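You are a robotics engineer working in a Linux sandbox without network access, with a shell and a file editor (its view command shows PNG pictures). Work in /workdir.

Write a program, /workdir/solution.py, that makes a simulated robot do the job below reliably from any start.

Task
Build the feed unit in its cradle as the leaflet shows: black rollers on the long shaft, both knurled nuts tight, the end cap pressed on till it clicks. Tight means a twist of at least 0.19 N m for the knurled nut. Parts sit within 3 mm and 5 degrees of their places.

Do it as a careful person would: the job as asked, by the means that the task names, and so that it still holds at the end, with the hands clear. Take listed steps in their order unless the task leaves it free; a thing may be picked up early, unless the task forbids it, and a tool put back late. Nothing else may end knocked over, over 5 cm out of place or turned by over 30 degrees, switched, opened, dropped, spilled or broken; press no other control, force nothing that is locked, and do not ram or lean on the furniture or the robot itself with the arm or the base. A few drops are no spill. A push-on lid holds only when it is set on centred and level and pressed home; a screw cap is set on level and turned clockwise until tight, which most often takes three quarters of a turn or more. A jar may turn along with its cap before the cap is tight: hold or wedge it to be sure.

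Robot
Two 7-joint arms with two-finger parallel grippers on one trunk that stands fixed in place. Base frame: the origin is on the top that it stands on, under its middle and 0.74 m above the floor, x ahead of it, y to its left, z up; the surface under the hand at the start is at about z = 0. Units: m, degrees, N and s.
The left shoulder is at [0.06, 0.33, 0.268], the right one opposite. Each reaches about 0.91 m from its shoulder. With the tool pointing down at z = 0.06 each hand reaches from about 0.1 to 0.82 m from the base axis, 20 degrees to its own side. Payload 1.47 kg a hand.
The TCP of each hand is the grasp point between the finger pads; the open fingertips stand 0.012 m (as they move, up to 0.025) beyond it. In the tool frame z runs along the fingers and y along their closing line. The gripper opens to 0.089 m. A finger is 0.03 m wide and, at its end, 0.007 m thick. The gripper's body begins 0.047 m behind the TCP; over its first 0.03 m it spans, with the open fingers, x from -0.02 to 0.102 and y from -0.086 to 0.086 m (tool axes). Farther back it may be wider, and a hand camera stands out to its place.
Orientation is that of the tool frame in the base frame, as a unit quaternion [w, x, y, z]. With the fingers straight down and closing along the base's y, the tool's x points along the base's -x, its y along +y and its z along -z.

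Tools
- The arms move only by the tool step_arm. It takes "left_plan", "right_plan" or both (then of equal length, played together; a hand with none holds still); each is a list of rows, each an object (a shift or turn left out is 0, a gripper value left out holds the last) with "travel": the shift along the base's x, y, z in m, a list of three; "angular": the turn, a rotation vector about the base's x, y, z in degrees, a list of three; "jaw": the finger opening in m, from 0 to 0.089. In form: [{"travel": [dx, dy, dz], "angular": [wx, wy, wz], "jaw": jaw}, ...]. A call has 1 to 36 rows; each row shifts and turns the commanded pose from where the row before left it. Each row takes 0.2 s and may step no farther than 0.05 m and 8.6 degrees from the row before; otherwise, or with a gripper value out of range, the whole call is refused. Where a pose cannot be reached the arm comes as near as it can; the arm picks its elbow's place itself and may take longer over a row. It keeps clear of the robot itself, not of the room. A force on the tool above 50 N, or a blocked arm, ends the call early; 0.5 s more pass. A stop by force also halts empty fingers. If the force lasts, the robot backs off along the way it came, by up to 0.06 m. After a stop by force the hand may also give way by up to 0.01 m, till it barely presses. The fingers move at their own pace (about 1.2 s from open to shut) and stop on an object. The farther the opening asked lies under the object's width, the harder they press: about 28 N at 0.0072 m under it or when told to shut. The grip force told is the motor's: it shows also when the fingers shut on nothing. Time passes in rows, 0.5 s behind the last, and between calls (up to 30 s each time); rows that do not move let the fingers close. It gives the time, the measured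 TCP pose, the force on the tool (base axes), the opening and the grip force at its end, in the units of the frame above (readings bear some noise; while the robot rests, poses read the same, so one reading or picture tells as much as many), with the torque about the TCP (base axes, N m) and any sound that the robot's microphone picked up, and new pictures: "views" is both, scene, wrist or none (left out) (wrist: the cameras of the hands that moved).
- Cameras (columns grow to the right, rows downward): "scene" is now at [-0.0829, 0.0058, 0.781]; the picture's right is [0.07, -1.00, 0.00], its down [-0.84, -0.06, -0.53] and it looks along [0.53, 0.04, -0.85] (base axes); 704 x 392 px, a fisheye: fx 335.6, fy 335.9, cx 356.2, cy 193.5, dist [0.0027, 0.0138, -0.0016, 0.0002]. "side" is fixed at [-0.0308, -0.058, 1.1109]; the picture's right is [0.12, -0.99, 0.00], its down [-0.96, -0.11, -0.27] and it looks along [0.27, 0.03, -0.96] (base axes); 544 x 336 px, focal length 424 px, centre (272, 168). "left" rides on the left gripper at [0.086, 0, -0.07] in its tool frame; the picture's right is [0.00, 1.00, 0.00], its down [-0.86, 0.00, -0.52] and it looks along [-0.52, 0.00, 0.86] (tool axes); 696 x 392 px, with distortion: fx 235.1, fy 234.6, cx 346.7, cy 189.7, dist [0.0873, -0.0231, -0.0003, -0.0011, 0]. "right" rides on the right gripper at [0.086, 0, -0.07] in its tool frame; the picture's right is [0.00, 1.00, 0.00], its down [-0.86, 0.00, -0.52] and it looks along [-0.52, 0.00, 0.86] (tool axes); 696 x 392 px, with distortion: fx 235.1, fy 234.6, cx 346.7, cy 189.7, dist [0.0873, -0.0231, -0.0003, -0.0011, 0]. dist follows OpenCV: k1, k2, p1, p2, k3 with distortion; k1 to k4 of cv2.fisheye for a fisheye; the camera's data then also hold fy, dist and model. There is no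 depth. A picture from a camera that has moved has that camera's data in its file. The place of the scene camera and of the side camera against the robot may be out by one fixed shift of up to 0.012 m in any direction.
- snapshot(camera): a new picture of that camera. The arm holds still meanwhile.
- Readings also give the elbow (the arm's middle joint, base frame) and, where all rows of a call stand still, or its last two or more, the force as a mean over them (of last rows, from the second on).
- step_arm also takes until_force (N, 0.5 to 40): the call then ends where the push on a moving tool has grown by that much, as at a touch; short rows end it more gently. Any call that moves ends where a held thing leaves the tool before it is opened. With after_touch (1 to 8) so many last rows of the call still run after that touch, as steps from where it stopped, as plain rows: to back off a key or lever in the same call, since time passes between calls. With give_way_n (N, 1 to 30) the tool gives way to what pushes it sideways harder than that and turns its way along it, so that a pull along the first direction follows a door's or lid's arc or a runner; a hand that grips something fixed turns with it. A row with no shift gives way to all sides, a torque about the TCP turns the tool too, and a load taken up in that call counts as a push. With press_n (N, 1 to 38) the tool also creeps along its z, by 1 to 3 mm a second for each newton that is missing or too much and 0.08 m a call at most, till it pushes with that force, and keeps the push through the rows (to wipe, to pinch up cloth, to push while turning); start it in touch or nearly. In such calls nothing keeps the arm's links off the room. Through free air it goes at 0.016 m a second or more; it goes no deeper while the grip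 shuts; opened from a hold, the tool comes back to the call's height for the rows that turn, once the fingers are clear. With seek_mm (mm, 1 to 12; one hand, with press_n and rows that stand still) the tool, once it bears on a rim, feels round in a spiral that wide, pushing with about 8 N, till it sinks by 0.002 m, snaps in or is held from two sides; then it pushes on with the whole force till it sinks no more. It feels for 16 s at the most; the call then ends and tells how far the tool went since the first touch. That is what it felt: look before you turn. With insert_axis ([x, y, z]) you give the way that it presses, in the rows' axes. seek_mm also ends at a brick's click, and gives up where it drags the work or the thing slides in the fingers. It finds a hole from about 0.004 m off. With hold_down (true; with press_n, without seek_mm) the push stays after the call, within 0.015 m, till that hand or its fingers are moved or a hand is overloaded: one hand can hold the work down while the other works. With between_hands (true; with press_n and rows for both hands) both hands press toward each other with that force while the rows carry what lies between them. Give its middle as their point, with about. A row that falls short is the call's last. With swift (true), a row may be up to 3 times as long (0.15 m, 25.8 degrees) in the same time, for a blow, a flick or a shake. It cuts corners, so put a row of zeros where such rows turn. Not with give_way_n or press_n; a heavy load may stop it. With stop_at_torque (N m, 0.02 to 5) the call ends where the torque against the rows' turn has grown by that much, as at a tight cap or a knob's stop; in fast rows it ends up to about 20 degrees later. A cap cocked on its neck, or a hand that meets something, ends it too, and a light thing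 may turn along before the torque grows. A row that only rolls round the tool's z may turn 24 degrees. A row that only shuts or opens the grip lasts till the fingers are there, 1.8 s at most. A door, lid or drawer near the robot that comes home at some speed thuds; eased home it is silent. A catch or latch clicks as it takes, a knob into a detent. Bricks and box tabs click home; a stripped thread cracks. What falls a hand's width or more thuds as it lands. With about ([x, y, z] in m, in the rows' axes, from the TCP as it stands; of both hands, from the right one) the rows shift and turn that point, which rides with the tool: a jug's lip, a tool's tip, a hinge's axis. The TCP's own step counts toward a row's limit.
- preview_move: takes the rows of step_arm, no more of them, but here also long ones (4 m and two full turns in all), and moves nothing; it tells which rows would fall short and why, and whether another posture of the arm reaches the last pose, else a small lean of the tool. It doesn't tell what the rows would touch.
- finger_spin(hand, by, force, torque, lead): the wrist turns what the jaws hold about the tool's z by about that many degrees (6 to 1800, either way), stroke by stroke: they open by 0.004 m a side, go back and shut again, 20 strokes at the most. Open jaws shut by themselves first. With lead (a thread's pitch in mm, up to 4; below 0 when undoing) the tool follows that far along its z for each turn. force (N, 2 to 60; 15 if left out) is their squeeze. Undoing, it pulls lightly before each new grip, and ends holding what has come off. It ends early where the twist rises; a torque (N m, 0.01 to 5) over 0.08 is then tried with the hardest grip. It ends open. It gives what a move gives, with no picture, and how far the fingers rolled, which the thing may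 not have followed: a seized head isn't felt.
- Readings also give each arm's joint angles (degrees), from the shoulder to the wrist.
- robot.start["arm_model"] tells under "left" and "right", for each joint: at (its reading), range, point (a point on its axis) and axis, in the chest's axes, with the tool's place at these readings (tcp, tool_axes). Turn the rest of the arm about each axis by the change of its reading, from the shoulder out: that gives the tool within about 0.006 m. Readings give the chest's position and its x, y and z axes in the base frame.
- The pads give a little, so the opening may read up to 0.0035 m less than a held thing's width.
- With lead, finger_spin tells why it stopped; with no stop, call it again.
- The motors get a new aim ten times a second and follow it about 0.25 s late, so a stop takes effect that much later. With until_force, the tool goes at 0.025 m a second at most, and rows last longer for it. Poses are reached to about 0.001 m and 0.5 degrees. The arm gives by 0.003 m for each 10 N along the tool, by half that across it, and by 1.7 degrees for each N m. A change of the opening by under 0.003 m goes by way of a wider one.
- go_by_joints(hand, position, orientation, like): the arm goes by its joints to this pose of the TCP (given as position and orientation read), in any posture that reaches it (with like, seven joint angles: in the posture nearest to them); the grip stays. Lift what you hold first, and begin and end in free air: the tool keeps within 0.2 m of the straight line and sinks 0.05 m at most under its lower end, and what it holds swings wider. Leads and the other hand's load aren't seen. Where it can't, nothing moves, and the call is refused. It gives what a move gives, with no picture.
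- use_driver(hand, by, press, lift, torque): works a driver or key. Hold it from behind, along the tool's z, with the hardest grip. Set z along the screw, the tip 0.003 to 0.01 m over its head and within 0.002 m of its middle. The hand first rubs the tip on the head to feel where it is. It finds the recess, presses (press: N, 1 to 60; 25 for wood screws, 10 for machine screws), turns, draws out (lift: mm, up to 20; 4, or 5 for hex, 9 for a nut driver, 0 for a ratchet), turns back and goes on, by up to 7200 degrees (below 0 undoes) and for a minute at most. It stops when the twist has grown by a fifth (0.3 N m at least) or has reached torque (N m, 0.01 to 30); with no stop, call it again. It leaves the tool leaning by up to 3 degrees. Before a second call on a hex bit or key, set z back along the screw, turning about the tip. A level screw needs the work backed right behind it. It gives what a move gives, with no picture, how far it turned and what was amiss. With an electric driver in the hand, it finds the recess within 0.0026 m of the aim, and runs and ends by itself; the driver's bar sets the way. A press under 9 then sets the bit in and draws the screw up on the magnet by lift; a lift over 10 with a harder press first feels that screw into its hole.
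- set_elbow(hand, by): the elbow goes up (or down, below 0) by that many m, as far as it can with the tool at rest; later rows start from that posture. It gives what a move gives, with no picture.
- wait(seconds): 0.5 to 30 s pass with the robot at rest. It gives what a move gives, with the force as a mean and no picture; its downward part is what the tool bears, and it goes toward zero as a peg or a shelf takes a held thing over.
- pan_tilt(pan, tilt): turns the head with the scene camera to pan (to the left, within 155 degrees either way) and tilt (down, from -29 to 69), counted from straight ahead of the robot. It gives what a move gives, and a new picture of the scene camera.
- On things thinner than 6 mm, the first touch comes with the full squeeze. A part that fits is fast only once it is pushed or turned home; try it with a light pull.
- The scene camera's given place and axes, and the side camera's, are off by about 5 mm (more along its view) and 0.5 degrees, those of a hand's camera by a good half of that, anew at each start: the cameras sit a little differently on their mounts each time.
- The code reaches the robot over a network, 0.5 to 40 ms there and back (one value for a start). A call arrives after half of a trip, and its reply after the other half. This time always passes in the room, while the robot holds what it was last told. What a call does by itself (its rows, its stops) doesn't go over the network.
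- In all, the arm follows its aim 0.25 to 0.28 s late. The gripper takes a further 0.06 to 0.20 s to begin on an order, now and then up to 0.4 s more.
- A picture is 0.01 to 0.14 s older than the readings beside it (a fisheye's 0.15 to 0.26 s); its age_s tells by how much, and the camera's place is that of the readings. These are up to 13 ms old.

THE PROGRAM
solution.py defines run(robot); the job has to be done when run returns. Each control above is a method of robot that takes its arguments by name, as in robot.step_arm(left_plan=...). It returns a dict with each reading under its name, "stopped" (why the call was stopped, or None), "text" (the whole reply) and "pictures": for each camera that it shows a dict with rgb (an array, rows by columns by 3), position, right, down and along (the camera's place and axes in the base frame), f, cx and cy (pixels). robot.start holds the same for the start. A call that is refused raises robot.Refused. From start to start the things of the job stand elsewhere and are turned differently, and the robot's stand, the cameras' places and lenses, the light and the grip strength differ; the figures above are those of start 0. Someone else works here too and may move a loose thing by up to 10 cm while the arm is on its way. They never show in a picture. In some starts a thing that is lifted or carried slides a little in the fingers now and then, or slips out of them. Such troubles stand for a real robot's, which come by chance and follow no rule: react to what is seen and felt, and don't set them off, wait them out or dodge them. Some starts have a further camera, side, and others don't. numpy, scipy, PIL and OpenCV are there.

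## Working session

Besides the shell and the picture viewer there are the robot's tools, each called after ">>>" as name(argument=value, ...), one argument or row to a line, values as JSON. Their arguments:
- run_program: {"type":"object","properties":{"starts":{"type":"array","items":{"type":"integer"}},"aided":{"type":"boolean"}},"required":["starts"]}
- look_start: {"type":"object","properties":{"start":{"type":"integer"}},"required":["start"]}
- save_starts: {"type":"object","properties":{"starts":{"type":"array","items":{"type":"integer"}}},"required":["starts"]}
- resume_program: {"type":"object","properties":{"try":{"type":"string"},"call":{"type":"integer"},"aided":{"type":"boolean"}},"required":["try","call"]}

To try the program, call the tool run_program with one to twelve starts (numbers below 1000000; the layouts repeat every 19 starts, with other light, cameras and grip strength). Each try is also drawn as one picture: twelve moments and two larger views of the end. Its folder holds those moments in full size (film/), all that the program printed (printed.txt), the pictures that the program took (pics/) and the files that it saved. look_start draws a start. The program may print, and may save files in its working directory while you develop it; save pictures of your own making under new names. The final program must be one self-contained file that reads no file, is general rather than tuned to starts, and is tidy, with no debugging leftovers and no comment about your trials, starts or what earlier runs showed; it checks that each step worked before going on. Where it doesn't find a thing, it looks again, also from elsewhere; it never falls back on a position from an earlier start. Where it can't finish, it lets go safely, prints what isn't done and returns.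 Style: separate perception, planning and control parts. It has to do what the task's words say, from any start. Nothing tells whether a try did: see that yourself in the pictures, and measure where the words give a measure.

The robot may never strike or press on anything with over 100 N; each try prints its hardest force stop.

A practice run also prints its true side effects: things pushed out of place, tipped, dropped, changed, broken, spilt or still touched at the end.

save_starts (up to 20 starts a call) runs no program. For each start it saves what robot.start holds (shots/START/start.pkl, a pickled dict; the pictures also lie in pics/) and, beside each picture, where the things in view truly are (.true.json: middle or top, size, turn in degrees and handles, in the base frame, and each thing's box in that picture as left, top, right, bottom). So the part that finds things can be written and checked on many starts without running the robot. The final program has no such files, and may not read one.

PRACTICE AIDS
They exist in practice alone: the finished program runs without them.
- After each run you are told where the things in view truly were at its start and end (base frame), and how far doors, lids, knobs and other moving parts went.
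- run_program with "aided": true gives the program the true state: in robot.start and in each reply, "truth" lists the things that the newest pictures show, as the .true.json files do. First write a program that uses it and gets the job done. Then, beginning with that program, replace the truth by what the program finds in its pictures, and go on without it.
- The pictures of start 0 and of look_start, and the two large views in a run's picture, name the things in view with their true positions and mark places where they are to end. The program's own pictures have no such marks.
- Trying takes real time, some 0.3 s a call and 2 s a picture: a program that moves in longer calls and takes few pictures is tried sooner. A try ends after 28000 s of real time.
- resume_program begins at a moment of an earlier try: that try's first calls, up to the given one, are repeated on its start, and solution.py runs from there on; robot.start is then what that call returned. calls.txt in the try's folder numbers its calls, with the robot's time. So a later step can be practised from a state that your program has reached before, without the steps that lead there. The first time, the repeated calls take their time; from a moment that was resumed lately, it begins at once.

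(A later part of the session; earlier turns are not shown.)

```bash
cd /workdir; cat dev/src/a_head.py dev/src/c_plan.py | tail -c +29501
```

```text
l_axes(heading(point - shoulder) + roll, tilt)
        sight = axes @ unit(CAMERA_AXES @ [*aside, 1])
        options.append((distance + abs(tilt) / 500 + 0.1 * np.hypot(*aside) + abs(wrap(roll - 60, 120)) / 6000,
                        sight, Pose(point - distance * sight - axes @ CAMERA_PLACE, axes)))
    options.sort(key=lambda option: option[0])
    sights, stations = [], []
    for least_angle, (_, sight, pose) in itertools.product((42, 20), options):
        if (len(stations) < 3 and all(sight @ other < np.cos(np.radians(least_angle)) for other in sights)
                and pose.place[2] > lowest and sight[2] < -0.55 and can_drop_to(pose, shoulder)
                and obstacles.overlap(raised(pose, TRAVEL_HEIGHT).place[None], 0.07) < -0.02
                and obstacles.overlap(arm_points(pose, WIDE_OPEN, shoulder), 16 * MM) < -0.015):
            sights.append(sight)
            stations.append(pose)
    return sorted(stations, key=lambda pose: roll_of(pose, shoulder))


def seat_stations(seat, shoulder, roll):
    """Poses above a place in the unit from which the camera looks across the cradle, the nearest to roll first."""
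    poses = [Pose(at_height(seat.place, 0.19), tool_axes(seat.yaw + turn)) for turn in (70, 110, -70, -110)]
    return sorted((pose for pose in poses if in_reach(pose, shoulder)), key=lambda pose: abs(roll_of(pose, shoulder) - roll))


def crowds(thing, points, margin):
    """Whether a thing comes within margin of the points."""
    return any(np.any((np.hypot(points[:, 0] - x, points[:, 1] - y) < radius + margin) & (points[:, 2] < top))
               for x, y, top, radius in columns(thing))


class Planner:
    """Chooses the arm, the grasp and the goal for moving one thing, among the others that stand on the bench."""

    def __init__(self, thing, things, cradle, arms):
        self.thing, self.cradle, self.arms = thing, cradle, arms
        self.obstacles = Obstacles(things, thing)

    def cost_of(self, pose, jaw, arm):
        """What it costs to come down to this pose from above: more where room is tight, infinite where there is none."""
        if not can_drop_to(pose, arm.shoulder):
            return np.inf
        room = self.obstacles.clearance(arm_points(pose, jaw, arm.shoulder))
        failures = sum(np.linalg.norm(pose.place - failed.place) < 0.025 and np.trace(pose.axes.T @ failed.axes) > 2.8
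                       for failed in arm.failed_poses)
        return 3 * MM / room + failures ** 3 if room else np.inf

    def costed(self, poses, jaw, arm):
        """The poses that the arm can take, as (cost, roll, pose)."""
        costs = [self.cost_of(pose, jaw, arm) for pose in poses]
        return [(cost, roll_of(pose, arm.shoulder), pose) for cost, pose in zip(costs, poses) if cost < np.inf]

    def starts(self, grasp, arm):
        poses = spun(grasp.pose, self.thing.middle, like_turns(self.thing))
        return [(cost + grasp.cost + 0.15 * arm.parked + abs(roll - arm.roll) / 3600, roll, pose)
                for cost, roll, pose in self.costed(poses, grasp.width + FINGER_ROOM, arm)]

    def joined_up(self, arm, grasp, starts, goals, fits):
        return [Plan(start_cost + goal_cost + abs(goal_roll - start_roll) / 1800, arm, self.thing, grasp.width, start, goal, fits)
                for start_cost, start_roll, start in starts for goal_cost, goal_roll, goal in goals]

    def fitters(self):
        return [arm for arm in self.arms if 0.23 < apart(self.cradle.place, arm.shoulder) < 0.62]

    def is_handy(self):
        """Whether an arm that reaches the cradle can take the thing for fitting, with room to spare."""
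        return any(cost < 1.2 for grasp in fitting_grasps(self.thing) for arm in self.fitters()
                   for cost, _, _ in self.starts(grasp, arm))

    def plans_to_fit(self, step):
        """Plans that take the thing straight to its place in the unit."""
        place, plans = self.cradle.point(step.along, 0, release_height(step)), []
        for grasp, arm in itertools.product(fitting_grasps(self.thing), self.arms):
            starts = self.starts(grasp, arm)
            if starts:
                held, axes = in_tool(self.thing, grasp.pose), tool_axes(self.cradle.yaw)
                axes = Rotation.from_rotvec(-leaning(axes @ held.axes[:, 2])).as_matrix() @ axes
                goals = spun(Pose(place - axes @ held.place, axes), place, like_turns(Thing(step.kind, place)))
                plans += self.joined_up(arm, grasp, starts, self.costed(goals, grasp.width + FINGER_ROOM, arm), True)
        return plans

    def free_spots(self):
        """The roomiest spots near the cradle that an arm can fetch a part from."""
        spots = np.array([spot for spot in self.cradle.place + lattice([-0.2, -0.3, 0], [0.16, 0.3, 0], 0.02)
                          if spot[0] > 0.14 and all(apart(spot, arm.shoulder) > 0.26 for arm in self.arms)
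                          and any(apart(spot, arm.shoulder) < 0.6 for arm in self.fitters())
                          and all(apart(spot, failed.place) > 0.045 for arm in self.arms for failed in arm.failed_poses)])
        room = sum((self.obstacles.heights(spots, margin) <= most).astype(float)
                   for margin, most in ((0.03, 0), (0.045, 0), (0.06, 0), (0.08, 0.03), (0.12, 0.03)))
        kept = []
        for spot in spots[np.argsort(np.linalg.norm(spots - self.thing.place, axis=1) - 0.12 * room)]:
            if all(apart(spot, other) > 0.05 for other in kept):
                kept.append(spot)
        return kept[:30]

    def plans_to_set_aside(self):
        """Plans that put the thing on a free spot, upright or else as near to upright as the hand can turn it."""
        options = []
        for grasp in all_grasps(self.thing):
            ways = sorted(set_downs(in_tool(self.thing, grasp.pose), grasp.width), key=lambda way: way[0])
            options += [(grasp.cost + cost, grasp, pose, upright) for cost, pose, upright in ways[:1]]
        spots, plans = self.free_spots(), []
        for cost, grasp, pose, upright in sorted(options, key=lambda option: option[0]):
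            if plans and cost + 1 > min(plan.cost for plan in plans):
                break
            for arm in self.arms:
                starts = self.starts(grasp._replace(cost=cost), arm)
                if starts:
                    plans += self.joined_up(arm, grasp, starts, self.resting_poses(arm, grasp, pose, upright, spots), False)
        return plans

    def resting_poses(self, arm, grasp, pose, upright, spots):
        """The first few poses at the spots that leave room to put the part down and to take it again."""
        held, jaw, goals = in_tool(self.thing, grasp.pose), grasp.width + 3 * FINGER_ROOM, []
        footprint = (underside(from_tool(held, pose)) - pose.place) @ pose.axes

        def is_within(margin, goal):
            return self.obstacles.heights(goal.place + footprint @ goal.axes.T, margin).any()

        for rank, spot in enumerate(spots):
            poses = [goal for goal in spun(shifted(pose, spot + MM * UP), spot, range(0, 360, 20))
                     if not is_within(16 * MM if isinstance(held.kind, Slab) else 0.03, goal)]
            for cost, roll, goal in self.costed(poses, jaw, arm):
                righting = grasp_at(spot, heading(-goal.axes @ held.axes[:, 2]), TILTS[-2], 0, DEEPEST_HOLD, jaw)
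                cost += 0 if upright else min(1.5, *(self.cost_of(righting, jaw, other) for other in self.arms))
                goals.append((cost + 0.03 * rank + is_within(0.03, goal), roll, goal))
            if len(goals) > 25:
                break
        return goals
```

```bash
cd /workdir; cat dev/src/b_see.py | head -c 29800
```

```text
# ======================================================================================================================
# Perception
# ======================================================================================================================

class Thing:
    """A part and its pose: the middle of its underside and its axes."""

    def __init__(self, kind, place, axes=np.eye(3), score=0.0):
        self.kind, self.place, self.axes, self.score = kind, np.array(place, float), axes, score

    @property
    def yaw(self):
        return heading(self.axes[:, 0])

    @classmethod
    def centred(cls, kind, middle, axes, score=0.0):
        return cls(kind, middle - axes[:, 2] * kind.height / 2, axes, score)

    @property
    def middle(self):
        return self.point(up=self.kind.height / 2)

    @property
    def lean(self):
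        return float(np.degrees(np.arccos(np.clip(self.axes[2, 2], -1, 1))))

    def extent(self):
        """The heights of the lowest and the highest point."""
        heights = self.place[2] + self.kind.hull[:, :3] @ self.axes[2]
        spread = self.kind.hull[:, 3] * np.hypot(*self.axes[:2, 2])
        return (heights - spread).min(), (heights + spread).max()

    def point(self, along=0.0, across=0.0, up=0.0):
        return self.place + self.axes @ [along, across, up]

    def moved(self, dx=0.0, dy=0.0, dyaw=0.0):
        return Thing(self.kind, self.place + [dx, dy, 0], turn_z(dyaw) @ self.axes if dyaw else self.axes, self.score)


def edge_field(rgb):
    """For each pixel a complex number: the strength of the edge there, from 0 to 1, at twice its normal's angle."""
    dx, dy = (cv2.Sobel(rgb, cv2.CV_32F, *order) / 4 for order in ((1, 0), (0, 1)))
    xx, yy, xy = (np.einsum("ijk,ijk->ij", a, b) for a, b in ((dx, dx), (dy, dy), (dx, dy)))
    return (xx - yy + 2j * xy) / (xx + yy + 12 ** 2)


class View:
    """A hand camera's picture."""

    def __init__(self, picture, mount=np.zeros(6), gains=np.ones(3)):
        self.raw = picture["rgb"]
        u, _, vt = np.linalg.svd(np.array([picture["right"], picture["down"], picture["along"]], float).T)
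        self.stated = np.array(picture["position"], float), u @ vt
        self.focal = np.array([picture["f"], picture.get("fy", picture["f"])])
        self.centre = np.array([picture["cx"], picture["cy"]])
        self.distortion = np.array(picture.get("dist", np.zeros(5)), float)
        self.rgb = self.eye = self.axes = self.earlier = None
        self.remount(mount)
        self.balance(gains)

    def balance(self, gains):
        self.rgb = np.minimum(self.raw * gains, 255).astype(np.float32)

    def remount(self, mount):
        """Corrects the camera's stated pose by a shift and a turn in its own axes."""
        eye, axes = self.stated
        self.eye, self.axes = eye + axes @ mount[:3], axes @ Rotation.from_rotvec(mount[3:]).as_matrix()

    def project(self, points):
        local = (np.asarray(points) - self.eye) @ self.axes
        depth = np.maximum(local[..., 2], 1e-3)
        x, y = local[..., 0] / depth, local[..., 1] / depth
        k1, k2, p1, p2, k3 = self.distortion
        r2 = np.minimum(x * x + y * y, 3.0)
        gain = 1 + r2 * (k1 + r2 * (k2 + r2 * k3))
        bent = np.stack([x * gain + 2 * p1 * x * y + p2 * (r2 + 2 * x * x),
                         y * gain + 2 * p2 * x * y + p1 * (r2 + 2 * y * y)], -1)
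        return bent * self.focal + self.centre

    def shows(self, points, past_fingers=True):
        """Which points lie in the picture and, if asked, clear of the open fingers."""
        pixels = self.project(points)
        inside = np.all((pixels > 3) & (pixels < np.array(self.rgb.shape[1::-1]) - 4), axis=-1)
        x, y = np.moveaxis((pixels - self.centre) / self.focal, -1, 0)
        fingers = (y > 0.12) & (abs(x) > 0.34) & (abs(x) < 0.50 + 0.9 * y) | (y > 0.75)
        return inside & ~fingers if past_fingers else inside

    def overlooks(self, points):
        """Which points show steeply enough from above to be judged."""
        rays = np.asarray(points) - self.eye
        return self.shows(points) & (np.linalg.norm(rays[..., :2], axis=-1) < -1.3 * rays[..., 2])

    def changes(self):
        """From 0 to 1 for each pixel: how much it differs from an earlier view from the same place, if there is one."""
        if self.earlier is None:
            return np.ones(self.rgb.shape[:2], np.float32)
        now, then = (np.log(cv2.GaussianBlur(view.rgb, (0, 0), 0.8) + 20) for view in (self, self.earlier))
        then, square = then + np.median(now - then, axis=(0, 1)), np.ones((5, 5))
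        beyond = np.maximum(now - cv2.dilate(then, square), cv2.erode(then, square) - now).max(axis=-1)
        return cv2.dilate(np.clip(beyond / 0.12 - 0.4, 0, 1), square, iterations=2)

    def features(self):
        """For each pixel that has changed: its edge (two numbers) and how much it looks like bright steel."""
        edges = (edge_field(self.rgb) + edge_field(self.hues.rgb)) / 2
        steel = np.maximum(self.rgb.min(axis=-1) - 1.5 * np.ptp(self.rgb, axis=-1), 0) / 255
        return np.dstack([edges.real, edges.imag, steel]) * self.changes[..., None]

    def hues(self):
        """The same view with the brightness taken out, so that gleams and shadows make no edges."""
        view = copy.copy(self)
        smooth = cv2.GaussianBlur(self.rgb, (0, 0), 0.6) + 8
        view.rgb = 300 * smooth / smooth.sum(axis=-1, keepdims=True)
        return view

    def sample(self, pixels):
        grid = pixels.reshape(-1, pixels.shape[-2], 2).astype(np.float32)
        values = cv2.remap(self.rgb, grid, None, cv2.INTER_CUBIC, borderMode=cv2.BORDER_REPLICATE)
        return values.reshape(pixels.shape[:-1] + (3,))

    def colours(self, points):
        return self.sample(self.project(points))

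    def normals(self, points, tangents):
        along = unit(self.project(points + 1e-4 * tangents) - self.project(points))
        return np.stack([along[..., 1], -along[..., 0]], -1)

    def nearest_edges(self, points, tangents, reach):
        """For each outline point, the strongest edge within reach pixels across it: pixel, normal and strength."""
        pixels, normals = self.project(points), self.normals(points, tangents)
        offsets = np.arange(-reach - 1.0, reach + 1.01, 0.25)
        profile = self.sample(pixels[:, None] + offsets[:, None] * normals[:, None])
        step = np.linalg.norm(profile[:, 6:] - profile[:, :-6], axis=-1)
        before, here, after, offsets = step[:, :-2], step[:, 1:-1], step[:, 2:], offsets[4:-4]
        peaks = here * ((here >= before) & (here > after))
        best = np.arange(len(points)), np.argmax(peaks * np.exp(-0.5 * (offsets / reach) ** 2), axis=1)
        bend = np.maximum(2 * here[best] - before[best] - after[best], 1e-6)
        found = offsets[best[1]] + np.clip(0.125 * (after[best] - before[best]) / bend, -0.125, 0.125)
        return pixels + found[:, None] * normals, normals, peaks[best]

    def edge_support(self, points, tangents):
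        """From 0 to 1 for each outline point: how clearly an edge runs through it in the outline's direction."""
        pixels, normals = self.project(points), self.normals(points, tangents)
        along = normals[..., ::-1] * [1, -1]
        across_step, along_step = (np.linalg.norm(self.sample(pixels + d) - self.sample(pixels - d), axis=-1)
                                   for d in (normals, along))
        return np.maximum(across_step - along_step, 0) / (across_step + 12)


def circle(radius, z=0.0, count=40, x=0.0, y=0.0):
    """Points and tangents of a level circle."""
    angles = np.linspace(0, 2 * np.pi, count, endpoint=False)
    cos, sin, zero = np.cos(angles), np.sin(angles), np.zeros(count)
    return np.stack([x + radius * cos, y + radius * sin, zero + z], 1), np.stack([-sin, cos, zero], 1)


def line(start, end, spacing):
    """Points and tangents of a straight edge."""
    start, end = np.array(start, float), np.array(end, float)
    count = max(1, int(np.linalg.norm(end - start) / spacing))
    return start + np.outer((np.arange(count) + 0.5) / count, end - start), np.tile(unit(end - start), (count, 1))


def joined(pieces):
    return tuple(np.concatenate(column) for column in zip(*pieces))


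def flanks(radius, low, high, eye, spacing, x=0.0):
    """The two side edges of an upright cylinder as seen from eye."""
    side = radius * unit(np.array([-eye[1], eye[0] - x, 0.0]))
    return [line(sign * side + [x, 0, low], sign * side + [x, 0, high], spacing) for sign in (1, -1)]


def round_outline(kind, eye):
    """The edges of a turned part that show from eye, in the part's own frame."""
    points, tangents = joined([rims(kind)] + [edge for step in kind.steps for edge in flanks(*step, eye, 2 * MM)])
    rays = unit(eye - points) + 1e-9
    radius, low, high = (kind.steps + 0.5 * MM * np.array([-1, 1, -1])).T[..., None]
    square, mixed = np.sum(rays[:, :2] ** 2, axis=1), np.sum(rays[:, :2] * points[:, :2], axis=1)
    root = np.sqrt(np.maximum(mixed ** 2 - square * (np.sum(points[:, :2] ** 2, axis=1) - radius ** 2), 0))
    ends = (np.array([low, high]) - points[:, 2]) / rays[:, 2]
    enters = np.maximum(np.maximum((-mixed - root) / square, ends.min(axis=0)), 0)
    visible = np.all(np.minimum((root - mixed) / square, ends.max(axis=0)) <= enters, axis=0)
    return points[visible], tangents[visible]


@functools.lru_cache(maxsize=None)
def rims(kind):
    """The round edges of a turned part: its bore's mouths and its outer corners."""
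    chamfer = 0.2 * MM
    pieces = [circle(kind.bore, z, 24) for z in kind.mouths]
    radii = np.r_[0, kind.steps[:, 0], 0]
    for below, above, (radius, low, high) in zip(radii, radii[2:], kind.steps):
        pieces += [circle(radius - chamfer, z, 36)
                   for z, next_radius in ((low + chamfer, below), (high - chamfer, above)) if next_radius < radius]
    return joined(pieces)


def slab_outline(kind, eye):
    """The edges of a flat part that show from eye, in the part's own frame."""
    near, far = (kind.height, 0.0) if eye[2] > 0 else (0.0, kind.height)
    pieces = [circle(radius, near, 24, x, y) for x, y, radius in kind.holes]
    for start, end in zip(kind.corners, np.roll(kind.corners, -1, axis=0)):
        pieces.append(line(start + near * UP, end + near * UP, 4 * MM))
        middle = (start + end) / 2
        if (eye - middle) @ unit(middle) > 0.3 * abs(eye[2]):
            pieces.append(line(start + far * UP, end + far * UP, 8 * MM))
    return joined(pieces)


def post_outline(eye):
    """The sides of the lower frame's posts as far as its base does not hide them from eye."""
    points, tangents = joined([edge for along, _, _, radius in FRAME.posts
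                               for edge in flanks(radius, FRAME.height, POST_SHOULDER, eye, 4 * MM, along)])
    crossings = points + (eye - points) * points[:, 2:] / np.maximum(points[:, 2:] - eye[2], 1e-6)
    visible = (eye[2] > 0) | np.any(abs(crossings[:, :2]) > FRAME.corners[0, :2], axis=1)
    return points[visible], tangents[visible]


def outline(thing, view):
    """A thing's visible edges in its own frame."""
    eye = (view.eye - thing.place) @ thing.axes
    edges = (round_outline if isinstance(thing.kind, Round) else slab_outline)(thing.kind, eye)
    return joined([edges, post_outline(eye)]) if thing.kind is FRAME and thing.lean > 3 else edges


def in_base(thing, edges):
    return thing.place + edges[0] @ thing.axes.T, edges[1] @ thing.axes.T


def match_edges(thing, view, reach, past_fingers=True):
    """Pairs a thing's outline with edges in the picture. Gives a function from a pose to the misfits in pixels."""
    edges = outline(thing, view)
    points, tangents = in_base(thing, edges)
    found, normals, strength = view.nearest_edges(points, tangents, reach)
    weights = strength / (strength + 20) * view.shows(points, past_fingers)
    return lambda posed: weights * np.sum((view.project(in_base(posed, edges)[0]) - found) * normals, axis=1)


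def robust_step(misfit, values, tolerance):
    """One linearised step towards the values with the least misfit, giving little weight to outliers."""
    errors = misfit(values)
    slopes = np.stack([(misfit(values + nudge) - errors) / 0.02 for nudge in 0.02 * np.eye(len(values))], 1)
    step = np.zeros(len(values))
    for scale in tolerance * np.array([8, 4, 2, 1, 1, 1]):
        weighted = slopes.T / (1 + ((errors + slopes @ step) / scale) ** 2)
        step = -np.linalg.solve(weighted @ slopes + 0.01 * np.eye(len(values)), weighted @ errors)
    return values + step


def fit_pose(views, pose_of, freedoms, reaches=(3, 2, 1.5), past_fingers=True):
    """Adjusts the values that pose_of turns into a Thing (in mm or degrees) until its outline lies on edges."""
    values = np.zeros(freedoms)
    for reach in reaches:
        misfits = [match_edges(pose_of(values), view, reach, past_fingers) for view in views]
        values = robust_step(lambda v: np.concatenate([misfit(pose_of(v)) for misfit in misfits]), values, 0.15 * reach)
    thing = pose_of(values)
    thing.score = np.mean([agreement(thing, view, past_fingers) for view in views])
    return thing


def agreement(thing, view, past_fingers=True):
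    """From 0 to 1: how much of a thing's outline the picture bears out. Edges of one direction alone count for little."""
    points, tangents = in_base(thing, outline(thing, view))
    shown = view.shows(points, past_fingers)
    found, normals, strength = view.nearest_edges(points, tangents, 1.5)
    close = np.exp(-0.5 * np.sum((found - view.project(points)) ** 2, axis=1)) * (strength > 0)
    borne = np.linalg.det(normals.T * (close * view.edge_support(points, tangents) * shown) @ normals)
    return float(np.sqrt(abs(borne) / (np.linalg.det(normals.T @ normals) + 1e-6)) / max(shown.mean(), 0.7))


def support(thing, view, shifts=np.zeros(3)):
    """From 0 to 1, for each of the shifts: how clearly edges run along the thing's outline when it is shifted so."""
    points, tangents = in_base(thing, outline(thing, view))
    return view.edge_support(points + shifts[..., None, :], tangents).mean(axis=-1)


def fit_on_table(thing, views, **options):
    """Refines where a thing stands, keeping its height."""
    if isinstance(thing.kind, Round):
        return fit_pose(views, lambda v: thing.moved(*v * MM), 2, **options)
    return fit_pose(views, lambda v: thing.moved(v[0] * MM, v[1] * MM, v[2]), 3, **options)


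def seen_close(thing, view, reach=3 * MM):
    """Where a thing that is at or between the fingers shows, within reach of where it is thought to be."""
    shifts = lattice([-reach, -reach, 0], [reach, reach, 0], reach / 6)
    best = shifts[np.argmax(support(thing, view, shifts))]
    return fit_on_table(thing.moved(*best[:2]), [view], reaches=(2, 1.5), past_fingers=False)


def seen_at_seat(thing, view):
    """How well a view from across the cradle bears out a part in the unit. A bare bush has much a spacer's outline."""
    kind, seen = thing.kind, seen_close(thing, view, 1.5 * MM)
    if kind is SPACER:
        ring = thing.place + circle((kind.radius + kind.bore) / 2, kind.height)[0]
        face = np.median(view.colours(ring[(ring - thing.place) @ at_height(view.eye - thing.place, 0) > 0]), axis=0) + 1
        seen.score *= not is_colour_of(BUSH, face, face)
    return (seen.score - LIKENESS_OF_SEAT.get(kind, 0)) * (apart(seen.place, thing.place) < 3.5 * MM)


class EdgeMap:
    """The edges that several views show on the level plane at height z, as seen from straight above.

    Edges that truly lie on the plane add up over the views while all others wash out.
    """

    def __init__(self, views, z, cell, middle, half):
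        counts = [cv2.getOptimalDFTSize(int(2 * h / cell)) for h in np.broadcast_to(half, 2)]
        ticks = [centre + cell * (np.arange(count) - count / 2) for centre, count in zip(middle, counts)]
        self.points, self.cell = np.stack(np.meshgrid(*ticks, z), -1)[:, :, 0].astype(np.float32), cell
        total, seen = 0, 0
        for view in views:
            valid = view.overlooks(self.points)
            total, seen = total + valid * edge_field(view.colours(self.points)), seen + valid
        self.spectrum = np.fft.fft2(total / np.maximum(seen, 1))

    def response(self, points, tangents):
        """For each cell, how well the edges round it follow this level outline."""
        stencil = np.zeros(self.spectrum.shape, complex)
        columns, rows = np.round(points[:, :2] / self.cell).astype(int).T
        np.add.at(stencil, (rows, columns), (tangents[:, 1] - 1j * tangents[:, 0]) ** 2 / len(points))
        return np.fft.ifft2(self.spectrum * np.conj(np.fft.fft2(stencil))).real

    @staticmethod
    def peaks(response, least, count):
        tops = np.argwhere((response == cv2.dilate(response, np.ones((11, 11)))) & (response > least))
        return sorted(map(tuple, tops), key=lambda cell: -response[cell])[:count]


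def median_colour(view, thing, edges):
    return np.median(view.colours(in_base(thing, edges)[0]), axis=0) + 1


def colour_gains(views, cradle):
    """The gains that take a camera's colour cast and dimness away, as judged by the cradle in its views."""
    gains = CRADLE_COLOUR / np.median([median_colour(view, cradle, circle(0.4 * CRADLE.width, CRADLE.height))
                                       for view in views], axis=0)
    return gains / min(gains.min(), 1)


def is_colour_of(kind, face, bench):
    """Whether a part of this kind could have that colour, judged against the bench where lightness matters."""
    light, green, blue = face.mean() / bench.mean(), face[1] / face[0], face[2] / face[0]
    grey = 0.83 < green < 1.15 and 0.72 < blue < 1.25
    pale = light > 1.25 or face.mean() > 215
    return {FRAME: green > 1.25, PLATE: green > 1.25,
            BUSH: green < 0.9 and green - blue > 0.15,
            PULLEY: green - blue > 0.1,
            CAP: green < 0.82 and green - blue < 0.15,
            BLACK_ROLLER: grey and not pale,
            WHITE_ROLLER: grey and pale}.get(kind, grey and light > 0.65)


def colour_fits(thing, view):
    """Whether the top of an upright thing has its kind's colour, and a dark bore where there should be one."""
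    kind = thing.kind
    bench = median_colour(view, thing, circle(kind.radius + 15 * MM))
    if isinstance(kind, Slab):
        face = median_colour(view, thing, circle(0.4 * kind.width, kind.height))
        greener = face[1] / face[0] - bench[1] / bench[0]
        return face.mean() < 1.1 * bench.mean() and face[1] < 1.2 * face[0] if kind in (HOLDER, BLOCK) else greener > 0.1
    face = median_colour(view, thing, circle((kind.radius + kind.bore) / 2, kind.height))
    hollow = median_colour(view, thing, circle(kind.bore / 2.5, kind.height)).mean() < 0.8 * face.mean()
    return is_colour_of(kind, face, bench) and (kind is WHITE_ROLLER or hollow == (kind.height in kind.mouths))


def judged(thing, views):
    """Refines a candidate in the views that overlook it, and scores it by the better half of them."""
    views = [view for view in views if view.overlooks(thing.point(up=thing.kind.height))]
    fitting = [view for view in views if colour_fits(thing, view)]
    if not fitting:
        return Thing(thing.kind, thing.place, thing.axes)
    thing = fit_on_table(thing, fitting)
    scores = sorted((agreement(thing, view) * (1 if view in fitting else 0.4) for view in views), reverse=True)
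    thing.score = np.mean(scores[:len(views) // 2 + 1])
    return thing


def best_apart(things):
    """The things, best first, without those that overlap a better one."""
    kept = []
    for thing in sorted(things, key=lambda t: -t.score):
        if all(apart(thing.place, other.place) > 0.8 * min(thing.kind.radius + other.kind.radius, 0.05) for other in kept):
            kept.append(thing)
    return kept


def find_round_parts(views, middle, half, kinds=SMALL_PARTS):
    """The small parts that stand upright on the bench within half of middle."""
    found = []
    for height in {kind.height for kind in kinds}:
        edges = EdgeMap(views, height - 0.3 * MM, 1.2 * MM, middle, half)
        for kind in (kind for kind in kinds if kind.height == height):
            face = [circle(kind.radius, count=120)] + [circle(kind.bore, count=80)] * (kind.height in kind.mouths)
            found += [judged(Thing(kind, at_height(edges.points[cell], 0)), views)
                      for cell in edges.peaks(edges.response(*joined(face)), 0.2, 16)]
    return best_apart(thing for thing in found if thing.score > 0.28)


def find_slabs(views, kind, middle, half):
    """The flat parts of one kind that lie on the bench within half of middle."""
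    edges = EdgeMap(views, kind.height, 2.5 * MM, middle, np.add(half, kind.radius))
    points, tangents = slab_outline(kind, UP)
    turns = [turn_z(yaw) for yaw in np.arange(0, 180, 2.5)]
    responses = np.array([edges.response(points @ turn.T, tangents @ turn.T) for turn in turns])
    best_turn = responses.argmax(axis=0)
    found = [judged(Thing(kind, at_height(edges.points[cell], 0), turns[best_turn[cell]]), views)
             for cell in edges.peaks(responses.max(axis=0), 0.25, 16 if kind is HOLDER else 6)]
    return best_apart(thing for thing in found if thing.score > (0.3 if kind in (HOLDER, BLOCK) else 0.36))


def attitudes(yaws, pitches, rolls=(0,)):
    """Sets of axes for all combinations of the angles."""
    return list(Rotation.from_euler("ZYX", list(itertools.product(yaws, pitches, rolls)), degrees=True).as_matrix())


def directions(step, steepest=90):
    """Sets of axes whose third ones are about step degrees apart, up to steepest degrees above and below the level."""
    rises = np.linspace(-steepest, steepest, 1 + 2 * round(steepest / step))
    return [turn_z(yaw) @ turn_y(90 - rise) for rise in rises
            for yaw in np.linspace(0, 360, 1 + int(359 / step * np.cos(np.radians(rise))), endpoint=False)]


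def lattice(low, high, cell):
    return np.stack(np.meshgrid(*(np.arange(a, b + cell / 2, cell) for a, b in zip(low, high))), -1).reshape(-1, len(low))


def outline_responses(things, view, middles, cell):
    """How well the picture bears out each thing's outline (rows) when it is shifted to each of the middles."""
    centre, shown = things[0].middle, view.shows(middles)
    if not shown.any():
        return np.zeros((len(things), len(middles))), shown
    pixel = (centre - view.eye) @ view.axes[:, 2] / view.focal[0]
    scale = min(1.0, 1.4 * pixel / cell)
    margin = 2 + int(0.8 * things[0].kind.size * scale / pixel)
    pixels = np.round((view.project(np.where(shown[:, None], middles, middles[shown][0])) + 0.5) * scale - 0.5).astype(int)
    (left, top), (right, bottom) = pixels.min(axis=0), pixels.max(axis=0) + 2 * margin + 1
    field = cv2.resize(view.features, None, fx=scale, fy=scale, interpolation=cv2.INTER_AREA)
    field = np.pad(field, ((margin, margin + 1), (margin, margin + 1), (0, 0)))[top:bottom, left:right]
    responses = []
    for thing in things:
        points, tangents = in_base(thing, outline(thing, view))
        x, y = view.normals(points, tangents).T
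        weights = np.c_[x * x - y * y, 2 * x * y, 0 * x] / len(points)
        if thing.kind.slender:
            axis = line(thing.place, thing.point(up=thing.kind.height), 2 * MM)[0]
            aside = 8 * MM * unit(np.cross(thing.axes[:, 2], centre - view.eye))
            points = np.concatenate([points, axis, axis + aside, axis - aside])
            weights = np.concatenate([weights, np.outer(np.repeat([0.6, -0.3, -0.3], len(axis)) / len(axis), [0, 0, 1])])
        columns, rows = np.clip(np.round((view.project(points) - view.project(centre)) * scale), -margin, margin).T
        stencil = np.zeros((2 * margin + 1, 2 * margin + 1, 3), np.float32)
        np.add.at(stencil, (margin + rows.astype(int), margin + columns.astype(int)), weights)
        response = cv2.matchTemplate(field, stencil, cv2.TM_CCORR)
        responses.append(response[pixels[:, 1] - top, pixels[:, 0] - left] * shown)
    return np.array(responses), shown


def likely_poses(kind, views, middles, cell, axes, floors):
    """A part's best pose for each set of axes, best first. floors: how high it could rest at each of the middles."""
    things = [Thing.centred(kind, middles.mean(axis=0), attitude) for attitude in axes]
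    total, seen = map(sum, zip(*(outline_responses(things, view, middles, cell) for view in views)))
    gaps = middles[:, 2] - np.array([thing.middle[2] - thing.extent()[0] for thing in things])[:, None]
    slack = 1.5 * MM + cell / 2
    scores = total / (seen + 1) * ((gaps > -slack) & (gaps < floors(middles) + slack))
    return [Thing.centred(kind, middles[scores[best].argmax()], axes[best], scores[best].max())
            for best in np.argsort(-scores.max(axis=1))[:20]]


def fit_tumbled(thing, views, floors):
    """Refines a part's whole pose, and marks it down for the views that show another colour."""
    def pose_of(values):
        turn = Rotation.from_rotvec(np.r_[values[3:], 0][:3] * 2 * MM / kind.size).as_matrix()
        return Thing.centred(kind, thing.middle + values[:3] * MM, thing.axes @ turn)

    kind, views = thing.kind, [view for view in views if view.shows(thing.middle)]
    if len(views) < 2:
        return pose_of(np.zeros(5))
    fitted = fit_pose(views + [view.hues for view in views], pose_of, 5 if isinstance(kind, Round) else 6)
    if not -2.5 * MM < fitted.extent()[0] < floors(fitted.middle[None])[0] + 3.5 * MM:
        fitted.score *= 0.7 * (floors(fitted.middle[None])[0] >= 0)
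    radius, low, high = max(kind.steps, key=lambda step: step[0]) if isinstance(kind, Round) else (kind.width / 2, 0, kind.height)
    surface = joined([circle(0.8 * radius, z, 16) for z in np.linspace(low, high, 4)])
    around = Thing(None, fitted.middle), circle(kind.size + 20 * MM)
    shade = 1.0 if kind in (BLACK_ROLLER, WHITE_ROLLER) else 0.6
    fitted.score *= 0.3 + 0.7 * np.sqrt(np.mean([
        is_colour_of(kind, median_colour(view, fitted, surface), shade * median_colour(view, *around)) for view in views]))
    return fitted


def fit_shaft(rough, views, floors):
    """Refines a lying shaft's rough pose, and settles which end is which."""
    kind, cell = rough.kind, 1.5 * MM
    axes = rough.axes @ attitudes([0], np.arange(-9, 10, 1.5), np.arange(-4.5, 5, 1.5))
    middles = rough.middle + lattice([-6 * cell, -4 * cell, -12 * cell], [6 * cell, 4 * cell, 12 * cell], cell) @ rough.axes.T
    best = max((fit_tumbled(thing, views, floors) for way in (axes, axes @ UPSIDE_DOWN)
                for thing in likely_poses(kind, views, middles, cell, way, floors)[:3]), key=lambda thing: thing.score)
    either_way = [Thing.centred(kind, best.middle + slide * best.axes[:, 2], way, best.score)
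                  for way in (best.axes, best.axes @ UPSIDE_DOWN) for slide in np.arange(-3, 3.1, 0.25) * MM]
    return max(either_way, key=lambda thing: sum(support(thing, view) for view in views))


def examine(guess, views, floors):
    """How a part lies near a guess at it, from close views that stand round it."""
    kind, cell = guess.kind, min(guess.kind.size / 20, 4 * MM)
    span = [0.4 * kind.size + 4 * MM] * 2 + [0.015]
    axes = directions(5, 25) if kind.slender else directions(15)
    if isinstance(kind, Slab):
        span, axes = 0.032, attitudes(guess.yaw + np.arange(-8, 9, 4), range(-32, 33, 8), range(-120, 121, 20))
    rough = likely_poses(kind, views, lattice(guess.middle - span, guess.middle + span, cell), cell, axes, floors)
    if kind.slender:
        found = [fit_shaft(thing, views, floors) for thing in best_apart(rough)[:3]]
    else:
        found = [fit_tumbled(thing, views, floors) for thing in [guess] + rough[:12]]
    return max(found, key=lambda thing: thing.score)


def find_tumbled(kind, views, middle, half, floors):
    """Guesses at where a part lies, any way up, within half of middle; the likeliest first."""
    tile, layer, cell = 0.08, 0.036, max(2 * MM, kind.size / 35)
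    axes = directions(4, 0)[:45] if kind.slender else directions(20, 0) + directions(45)
    if isinstance(kind, Slab):
        axes = attitudes(range(0, 180, 5), [0], (0, 100, -100) if kind is FRAME else (0, 50, -50))
    found = []
    for corner in lattice(np.subtract(middle[:2], half), np.add(middle[:2], half) - tile / 2, tile):
        highest = floors(lattice([*corner, 1], [*corner + tile, 1], 0.01)).max(initial=0)
        for bottom in np.arange(0, highest + MM, layer):
            top = min(bottom + layer, highest + np.clip(kind.radius, 10 * MM, layer))
            middles = lattice([*corner, bottom], [*corner + tile, top], cell) + 4 * MM * UP
            over = sorted((view for view in views if view.overlooks(middles.mean(axis=0))),
                          key=lambda view: np.linalg.norm(view.eye - middles.mean(axis=0)))[:4]
            for rough in best_apart(likely_poses(kind, over, middles, cell, axes, floors) if len(over) > 1 else [])[:3]:
                if rough.score > 0.04:
                    found.append(fit_tumbled(rough, over, floors))
                    found[-1].score = np.sqrt(found[-1].score * rough.score)
    return best_apart(found)


def upright_support(views, foot, radius, low, high):
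    """From 0 to 1: how clearly the views show the sides of an upright rod between two heights."""
    supports = []
    for view in views:
        points, tangents = joined(flanks(radius, low, high, view.eye - foot, 2 * MM))
        if view.shows(foot + points).all():
            supports.append(view.edge_support(foot + points, tangents).mean())
    return np.mean(supports) if supports else 0.0


de
```

```bash
cd /workdir; cat dev/src/b_see.py | tail -c +29801; cat dev/h.py
```

```text
f frame_or_plate(thing, views):
    """The lower frame and the top plate share their outline; one has posts where the other has holes."""
    views = [view for view in views if view.overlooks(thing.place)]
    posts = np.mean([upright_support(views, thing.point(along), 4 * MM, 88 * MM, top) for along, _, top, _ in FRAME.posts])
    mouths = in_base(thing, joined([circle(radius, PLATE.height, 24, along) for along, _, radius in PLATE.holes[2:]]))
    holes = np.mean(np.concatenate([view.edge_support(*mouths)[view.shows(mouths[0])] for view in views]))
    thing.kind = FRAME if posts > holes - 0.25 else PLATE
    return thing


def shafts_in(holder, views):
    """The shafts that stand in the holder."""
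    shafts = []
    for foot in (holder.point(way * HOLDER_SOCKET, 0, HOLDER_FLOOR) for way in (1, -1)):
        body = upright_support(views, foot, SHORT_SHAFT.radius, 25 * MM, 80 * MM)
        top = upright_support(views, foot, ROD_END.radius, SHORT_SHAFT.height + 6 * MM, LONG_SHAFT.height)
        if body > 0.25:
            shafts.append(Thing(LONG_SHAFT if top > 0.55 * body else SHORT_SHAFT, foot, score=body))
    return shafts


def find_leaflet(views, cradle):
    """The middle of the leaflet's lower edge: where the bench behind the cradle gives way to pale card."""
    def paleness(inside, outside):
        steps = [np.tanh((view.colours(inside) - view.colours(outside)).mean(-1) / 40) * view.shows(inside)
                 for view in views]
        return np.mean(steps, axis=(0, 2))

    axes = turn_z(wrap(cradle.yaw - 90, 180))
    ahead, left, _ = axes.T
    starts = cradle.place + np.outer(np.arange(0.10, 0.36, 2 * MM), ahead)
    edge = starts[:, None] + np.outer(np.linspace(-0.15, 0.15, 40), left)
    start = starts[np.argmax(paleness(edge + 3 * MM * ahead, edge - 4 * MM * ahead))]
    middles = start + np.outer(np.arange(-0.2, 0.2, 2 * MM), left)
    slope = middles[:, None] + np.outer(np.linspace(0.005, 0.12, 30), UP + LEAFLET_LEAN * ahead)
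    sides = sum(paleness(slope + way * (LEAFLET_WIDTH / 2 - 3 * MM), slope + way * (LEAFLET_WIDTH / 2 + 5 * MM))
                for way in (left, -left))
    return Thing(None, middles[np.argmax(sides)], axes)


def calibrate(views, near):
    """Finds how a camera sits on its mount from the cradle's outline in its views.

    Gives the mount, the cradle and the views that show it, or None if fewer than two do.
    """
    def remount(mount):
        for view in views:
            view.remount(mount)

    def sightings(mount):
        remount(mount)
        return {view: seeming for view in views if view.overlooks(near) for seeming in find_slabs([view], CRADLE, near, 0.05)[:1]}

    def cradle_for(values):
        remount(values[:6] * MM)
        return Thing(CRADLE, at_height(values[6:8] * MM, 0), turn_z(values[8]))

    def misfit(values):
        cradle = cradle_for(values)
        return np.concatenate([match(cradle) for match in matches] + 250 * [values[:6] / MOUNT_SPREAD / 25])

    guesses = [np.array([0, 0, forward * MM, 0, 0, 0]) for forward in (0, -7, 7, -14, 14)]
    for _ in range(2):
        mount, seen = max(((guess, sightings(guess)) for guess in guesses),
                          key=lambda pair: sum(seeming.score for seeming in pair[1].values()))
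        if len(seen) < 2:
            return None
        first = next(iter(seen.values()))
        solution = np.r_[mount / MM, first.place[:2] / MM, first.yaw]
        seen = {view: seeming.moved(dyaw=180 * (abs(wrap(seeming.yaw - first.yaw)) > 90)) for view, seeming in seen.items()}
        remount(mount)
        for reach in (3, 2, 1.5, 1.5):
            matches = [match_edges(seeming, view, reach) for view, seeming in seen.items()]
            solution = robust_step(misfit, solution, 0.15 * reach)
            seen = dict.fromkeys(seen, cradle_for(solution))
        guesses = [solution[:6] * MM]
    return guesses[0], cradle_for(solution), list(seen)


def at_rest(thing):
    """A fallen part's pose with the noise taken out: on the bench, and upright or level, where it nearly is."""
    kind, axes, lean = thing.kind, thing.axes, thing.lean
    if kind.reversible and lean > 90:
        axes, lean = axes @ UPSIDE_DOWN, 180 - lean
    if isinstance(kind, Round):
        nearly = abs(wrap(lean, 180)) < 14 or abs(axes[2, 2]) * kind.size < 3 * MM
        axes = turn_z(heading(axes[:, 2])) @ turn_y(90 * round(lean / 90) if nearly else lean)
    elif np.ptp(kind.corners @ axes[2]) < 5 * MM:
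        axes = turn_z(thing.yaw)
    thing = Thing.centred(kind, thing.middle, axes, thing.score)
    if thing.extent()[0] < 3.5 * MM:
        thing.place[2] -= thing.extent()[0]
    return thing


class Bench:
    """What is known to stand on the bench: fixtures and other people's things, the unit so far, and loose parts."""

    SPREAD = 0.36, 0.44

    def __init__(self, cradle):
        self.cradle = cradle if cradle.axes[1, 0] > 0 else cradle.moved(dyaw=180)
        self.fixtures, self.built, self.loose = [self.cradle], [], []

    @property
    def things(self):
        return self.fixtures + self.built + self.loose

    def in_place(self, step):
        return Thing(step.kind, self.cradle.point(step.along, 0, step.seat), self.cradle.axes)

    def lacks(self, kind):
        return sum(step.kind is kind for step in STEPS[len(self.built):]) > sum(part.kind is kind for part in self.loose)

    @property
    def lacking(self):
        return [kind for kind in dict.fromkeys(step.kind for step in STEPS) if self.lacks(kind)]

    def is_new(self, thing):
        """Whether a thing stands where nothing is known to be."""
        def covers(known):
            along, across, _ = np.abs((thing.middle - known.point(0 if known.kind else 0.1)) @ known.axes)
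            if known.kind is None:
                return along < 0.1 and across < LEAFLET_WIDTH / 2
            if isinstance(known.kind, Slab):
                return known.kind is not HOLDER and along < known.kind.length / 2 and across < known.kind.width / 2
            return apart(thing.middle, known.middle) < 0.012

        return not any(covers(known) for known in self.things)

    def renew(self, fixture):
        """Lists a fixture instead of the known one of its kind, unless that one was seen more clearly."""
        known = [old for old in self.fixtures if old.kind is fixture.kind]
        if all(fixture.score > 0.9 * old.score for old in known):
            self.fixtures = [old for old in self.fixtures if old not in known] + [fixture]

    def update(self, views):
        """Renews the fixtures and forgets the parts that are gone. Gives the upright parts that are new, best first."""
        middle = self.cradle.place
        for fixture in [find_leaflet(views, self.cradle)] + find_slabs(views, BLOCK, middle, self.SPREAD)[:1]:
            self.renew(fixture)
        holders = [Thing(HOLDER, slab.place, slab.axes, sum(shaft.score for shaft in shafts_in(slab, views)))
                   for slab in find_slabs(views, HOLDER, middle, self.SPREAD) if self.is_new(slab)]
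        for holder in best_apart(holders)[:1]:
            self.renew(holder)
        shafts = [shaft for holder in self.fixtures if holder.kind is HOLDER for shaft in shafts_in(holder, views)]
        found = (shafts + find_round_parts(views, middle, self.SPREAD)
                 + [frame_or_plate(slab, views) for slab in find_slabs(views, PLATE, middle, self.SPREAD)])

        def still_there(part):
            seen = shafts if part.kind.slender else [judged(part, views)]
            return any(other.score > 0.22 and apart(other.place, part.place) < 4 * MM for other in seen)

        self.loose = [part for part in self.loose if part.lean > 1 or part.place[2] > HOLDER_FLOOR + MM
                      or sum(view.overlooks(part.place) for view in views) < 3 or still_there(part)]
        return sorted(filter(self.is_new, found), key=lambda part: 4 * max(0, apart(part.place, middle) - 0.36) - part.score)


# ---- dev harness ----
import pickle,time,sys,traceback
np.set_printoptions(precision=2,suppress=True,linewidth=200)
OPT=dict(steps=20,nuts=True,drops={},slides={})
OPT.update(__OPT__)
class Proxy:
    def __init__(s,r): s.r=r; s.start=r.start; s.Refused=r.Refused; s.n=0; s.f=open('trace.txt','w'); s.truth=[]; s.clock=0; s.hook=None; s.joints=[]
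    def __getattr__(s,name):
        def call(**kw):
            if s.hook: s.hook(name,kw)
            try: rep=getattr(s.r,name)(**kw)
            except s.Refused as e: print('#',s.n,'REFUSED',name,str(e)[:200],file=s.f); raise
            s.n+=1; s.clock=rep.get('clock',s.clock)
            if name=='snapshot': s.truth=rep.get('truth') or []
            h=kw.get('hand') or ('left' if 'left_plan' in kw else 'right' if 'right_plan' in kw else None)
            o={k:v for k,v in kw.items() if not k.endswith('plan') and k!='insert_axis'}
            if h and h+'_position' in rep:
                print(s.n,rep['clock'],name[:4],h[0],len(kw.get(h+'_plan',[])),o or '',np.array(rep[h+'_position'])*1000,rep[h+'_wrist_force'],rep[h+'_gripper_width'],str(rep['stopped'] or '').split('): ')[-1][:60],rep.get('heard',''),rep.get('fingers rolled',''),file=s.f,flush=True)
                if 'out of reach' in rep['text']: print('# REACH',np.round(rep[h+'_joint angles']),rep['text'][rep['text'].index('out of reach')+48:].split('\n')[0][:110],file=s.f)
                s.joints.append((s.n,h,rep[h+'_joint angles'],rep[h+'_position'],rep[h+'_orientation'],rep[h+'_elbow'],rep[h+'_wrist_force'],rep[h+'_moment'],rep[h+'_gripper_width']))
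            elif name=='preview_move':
                if 'fall short' in rep['text']: print('#',s.n,'PREVIEW',rep['text'][:200],file=s.f)
            elif name!='wait': print(s.n,name,o,file=s.f)
            return rep
        return call
_run=run
def run(robot):
    T0=time.time(); P=Proxy(robot); G=globals(); rec=[]; rng=np.random.default_rng(int(abs(robot.start['pictures']['left']['rgb'].sum())))
    def log(*a): print('#',P.n,*a,file=P.f,flush=True)
    def T(t): return (t.kind.name,t.place,t.axes,t.score)
    def true_near(t):
        tr=P.truth['things'] if isinstance(P.truth,dict) else P.truth
        c=t.point(up=0.054) if t.kind is FRAME else t.middle
        tr=[x for x in tr if x['name'].split()[-1]==t.kind.name.split()[-1]]
        if not tr: return None
        x=min(tr,key=lambda x:np.linalg.norm(np.array(x['centre'])-c)); return np.round(np.r_[(x['centre']-c)*1000,x.get('tilt',0)],1)
    def wrapf(owner,name,before=None,after=None):
        f=owner[name] if isinstance(owner,dict) else getattr(owner,name)
        static=not isinstance(owner,dict) and isinstance(owner.__dict__[name],staticmethod)
        def g(*a,**k):
            if before: before(*a,**k)
            r=f(*a,**k)
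            if after: after(r,*a,**k)
            return r
        owner.__setitem__(name,g) if isinstance(owner,dict) else setattr(owner,name,staticmethod(g) if static else g)
    B=[]
    wrapf(Builder,'build',lambda b:B.append(b))
    _build=Builder.build
    def build(b):
        try: _build(b)
        except (Trouble,Defeat,robot.Refused): raise
        except Exception: log('CRASH',' | '.join(l.strip() for l in traceback.format_exc().splitlines() if 'File' in l and ', in g' not in l or 'Error' in l)[-700:]); raise
    Builder.build=build
    def seen(r,t,v,*a,**k):
        who=sys._getframe(2).f_code.co_name
        if who=='seen_at_seat': who='sees_in_unit'
        log('SEEN',who,t.kind.name,np.round((r.place-t.place)*1000,1),'%.2f'%r.score,'true',true_near(t))
        rec.append(dict(n=P.n,who=who,thing=T(t),seen=T(r),eye=(v.eye,v.axes),true=true_near(t),step=len(B[0].bench.built),pose=[tuple(a.pose) for a in B[0].arms if not a.parked]))
    for nm in ('seen_close',):
        if nm in G: wrapf(G,nm,after=seen)
    def exam(r,g,vs,fl):
        log('EXAM',g.kind.name,np.round(g.middle*1000),'%.2f'%g.score,'->',np.round(r.middle*1000),'lean %.0f score %.2f'%(r.lean,r.score),'true',true_near(r))
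        rec.append(dict(n=P.n,who='exam',thing=T(g),seen=T(r),views=[(v.n,v.eye,v.axes) for v in vs],true=true_near(r),things=[(t.kind and t.kind.name,t.place,t.axes) for t in B[0].scout.bench.things]))
    wrapf(G,'examine',after=exam)
    def tumb(r,k,vs,*a):
        log('TUMB',k.name,[(np.round(t.middle*1000),round(float(t.score),2)) for t in r[:4]])
        rec.append(dict(n=P.n,who='tumb',kind=k.name,views=[(v.n,v.eye,v.axes,v.earlier and v.earlier.n) for v in vs],truth=sum([v.truth for v in vs],[]),things=[(t.kind and t.kind.name,t.place,t.axes) for t in B[0].scout.bench.things]))
    wrapf(G,'find_tumbled',after=tumb)
    def looked(v,a): v.n=P.n; v.truth=list(P.truth['things'] if isinstance(P.truth,dict) else P.truth)
    wrapf(Arm,'look',after=looked)
    tilt=lambda p: round(np.degrees(np.arcsin(np.clip(-p.axes[2,0],-1,1))))
    wrapf(Builder,'take',lambda b,p:log('TAKE',len(b.bench.built),p.thing.kind.name,p.arm.name,'fit' if p.fits else 'aside','cost %.1f'%p.cost,np.round(p.thing.place*1000),'lean %.0f'%p.thing.lean,'tilt',tilt(p.start),tilt(p.goal),'roll',round(roll_of(p.start,p.arm.shoulder)),round(roll_of(p.goal,p.arm.shoulder)),'t',P.clock))
    def rel(a):
        b=B[0].bench; st=STEPS[len(b.built)]; return (a.load.place-b.cradle.point(st.along))*1000 if a.held else a.pose.place*1000
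    wrapf(Arm,'feel_down',after=lambda r,a,*x:log('DOWN',rel(a),r))
    wrapf(Arm,'stir',after=lambda r,a:log('STIR',rel(a)))
    wrapf(Scout,'survey',after=lambda b,s:log('SURVEY',b.cradle.place*1000,'%.2f'%b.cradle.yaw,len(b.loose),[a.mount*1000 for a in s.arms]))
    wrapf(Scout,'search',lambda s:log('SEARCH',[k.name for k in s.bench.lacking]))
    Trouble.__init__=lambda s,m:(log('TROUBLE',m),Exception.__init__(s,m))[1]
    Defeat.__init__=lambda s,m:(log('DEFEAT',m),Exception.__init__(s,m))[1]
    def after_fit(r,b,plan,st):
        a=plan.arm; t=b.bench.in_place(st)
        def seat_low(): seen_close(t,a.look(),1.5*MM)
        def seat_high(): seen_close(t,a.look(),1.5*MM)
        seat_low(); a.move(raised(a.pose,0.19)); seat_high()
    if OPT.get('seatlook'): wrapf(Builder,'fit',after=after_fit)
    def do(b,st):
        if len(b.bench.built)>=OPT['steps']: raise Defeat('dev end')
    wrapf(Builder,'do',do)
    only=OPT.get('only',range(20))
    def shrink(b,s):
        STEPS[:]=[STEPS[i] for i in only]; keep=[]
        for p in b.loose: (keep if sum(st.kind is p.kind for st in STEPS)>sum(q.kind is p.kind for q in keep) else b.fixtures).append(p)
        b.loose=keep
    if 'only' in OPT: wrapf(Scout,'survey',after=shrink)
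    drops=dict(OPT['drops']) if isinstance(OPT['drops'],dict) else {int(k):1 for k in rng.choice(OPT['among'],OPT['drops'],replace=False)}
    def carry(a,*x):
        i=len(B[0].bench.built)
        if a.held.kind is STEPS[i].kind and rng.random()<drops.pop(only[i],0):
            def hook(name,kw):
                if name!='step_arm': return
                rows=kw[a.name+'_plan']; k=rng.integers(max(1,len(rows)-OPT.get('late',99)) if i else 1,len(rows)); P.hook=None; log('DROP',a.held.kind.name,k,len(rows))
                if OPT.get('topple') and a.held.kind is FRAME:
                    k=max(2,k//2); a.reply=robot.step_arm(**{a.name+'_plan':rows[:k]}); P.n+=1; k=6
                    rows[:]=[{'angular':(a.pose.axes[:,1]*8.3).tolist(),'travel':[0,0,.012]}]*0+[{'angular':(a.pose.axes[:,0]*7*np.sign(np.cross(a.pose.axes[:,0],UP)@(a.shoulder-a.pose.place))).tolist(),'travel':[0,0,.005]}]*6+[{}]*3
                robot.step_arm(**{a.name+'_plan':rows[:k]+[dict(r,jaw=a.held_width+0.005) for r in rows[k:k+3]]}); P.n+=1
                rows[:]=[{'jaw':0.0}]
            P.hook=hook
    wrapf(Arm,'carry',carry)
    try: _run(P)
    except Exception: log('CRASH',' | '.join(l.strip() for l in traceback.format_exc().splitlines() if 'File' in l and ', in g' not in l or 'Error' in l)[-700:]); print('CRASH')
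    pickle.dump(rec,open('rec.pkl','wb')); pickle.dump(P.joints,open('joints.pkl','wb'))
    log('END',len(B[0].bench.built) if B and B[0].bench else None,P.clock,'real',round(time.time()-T0),'cpu',round(time.process_time())); print('\n'*3000)
```

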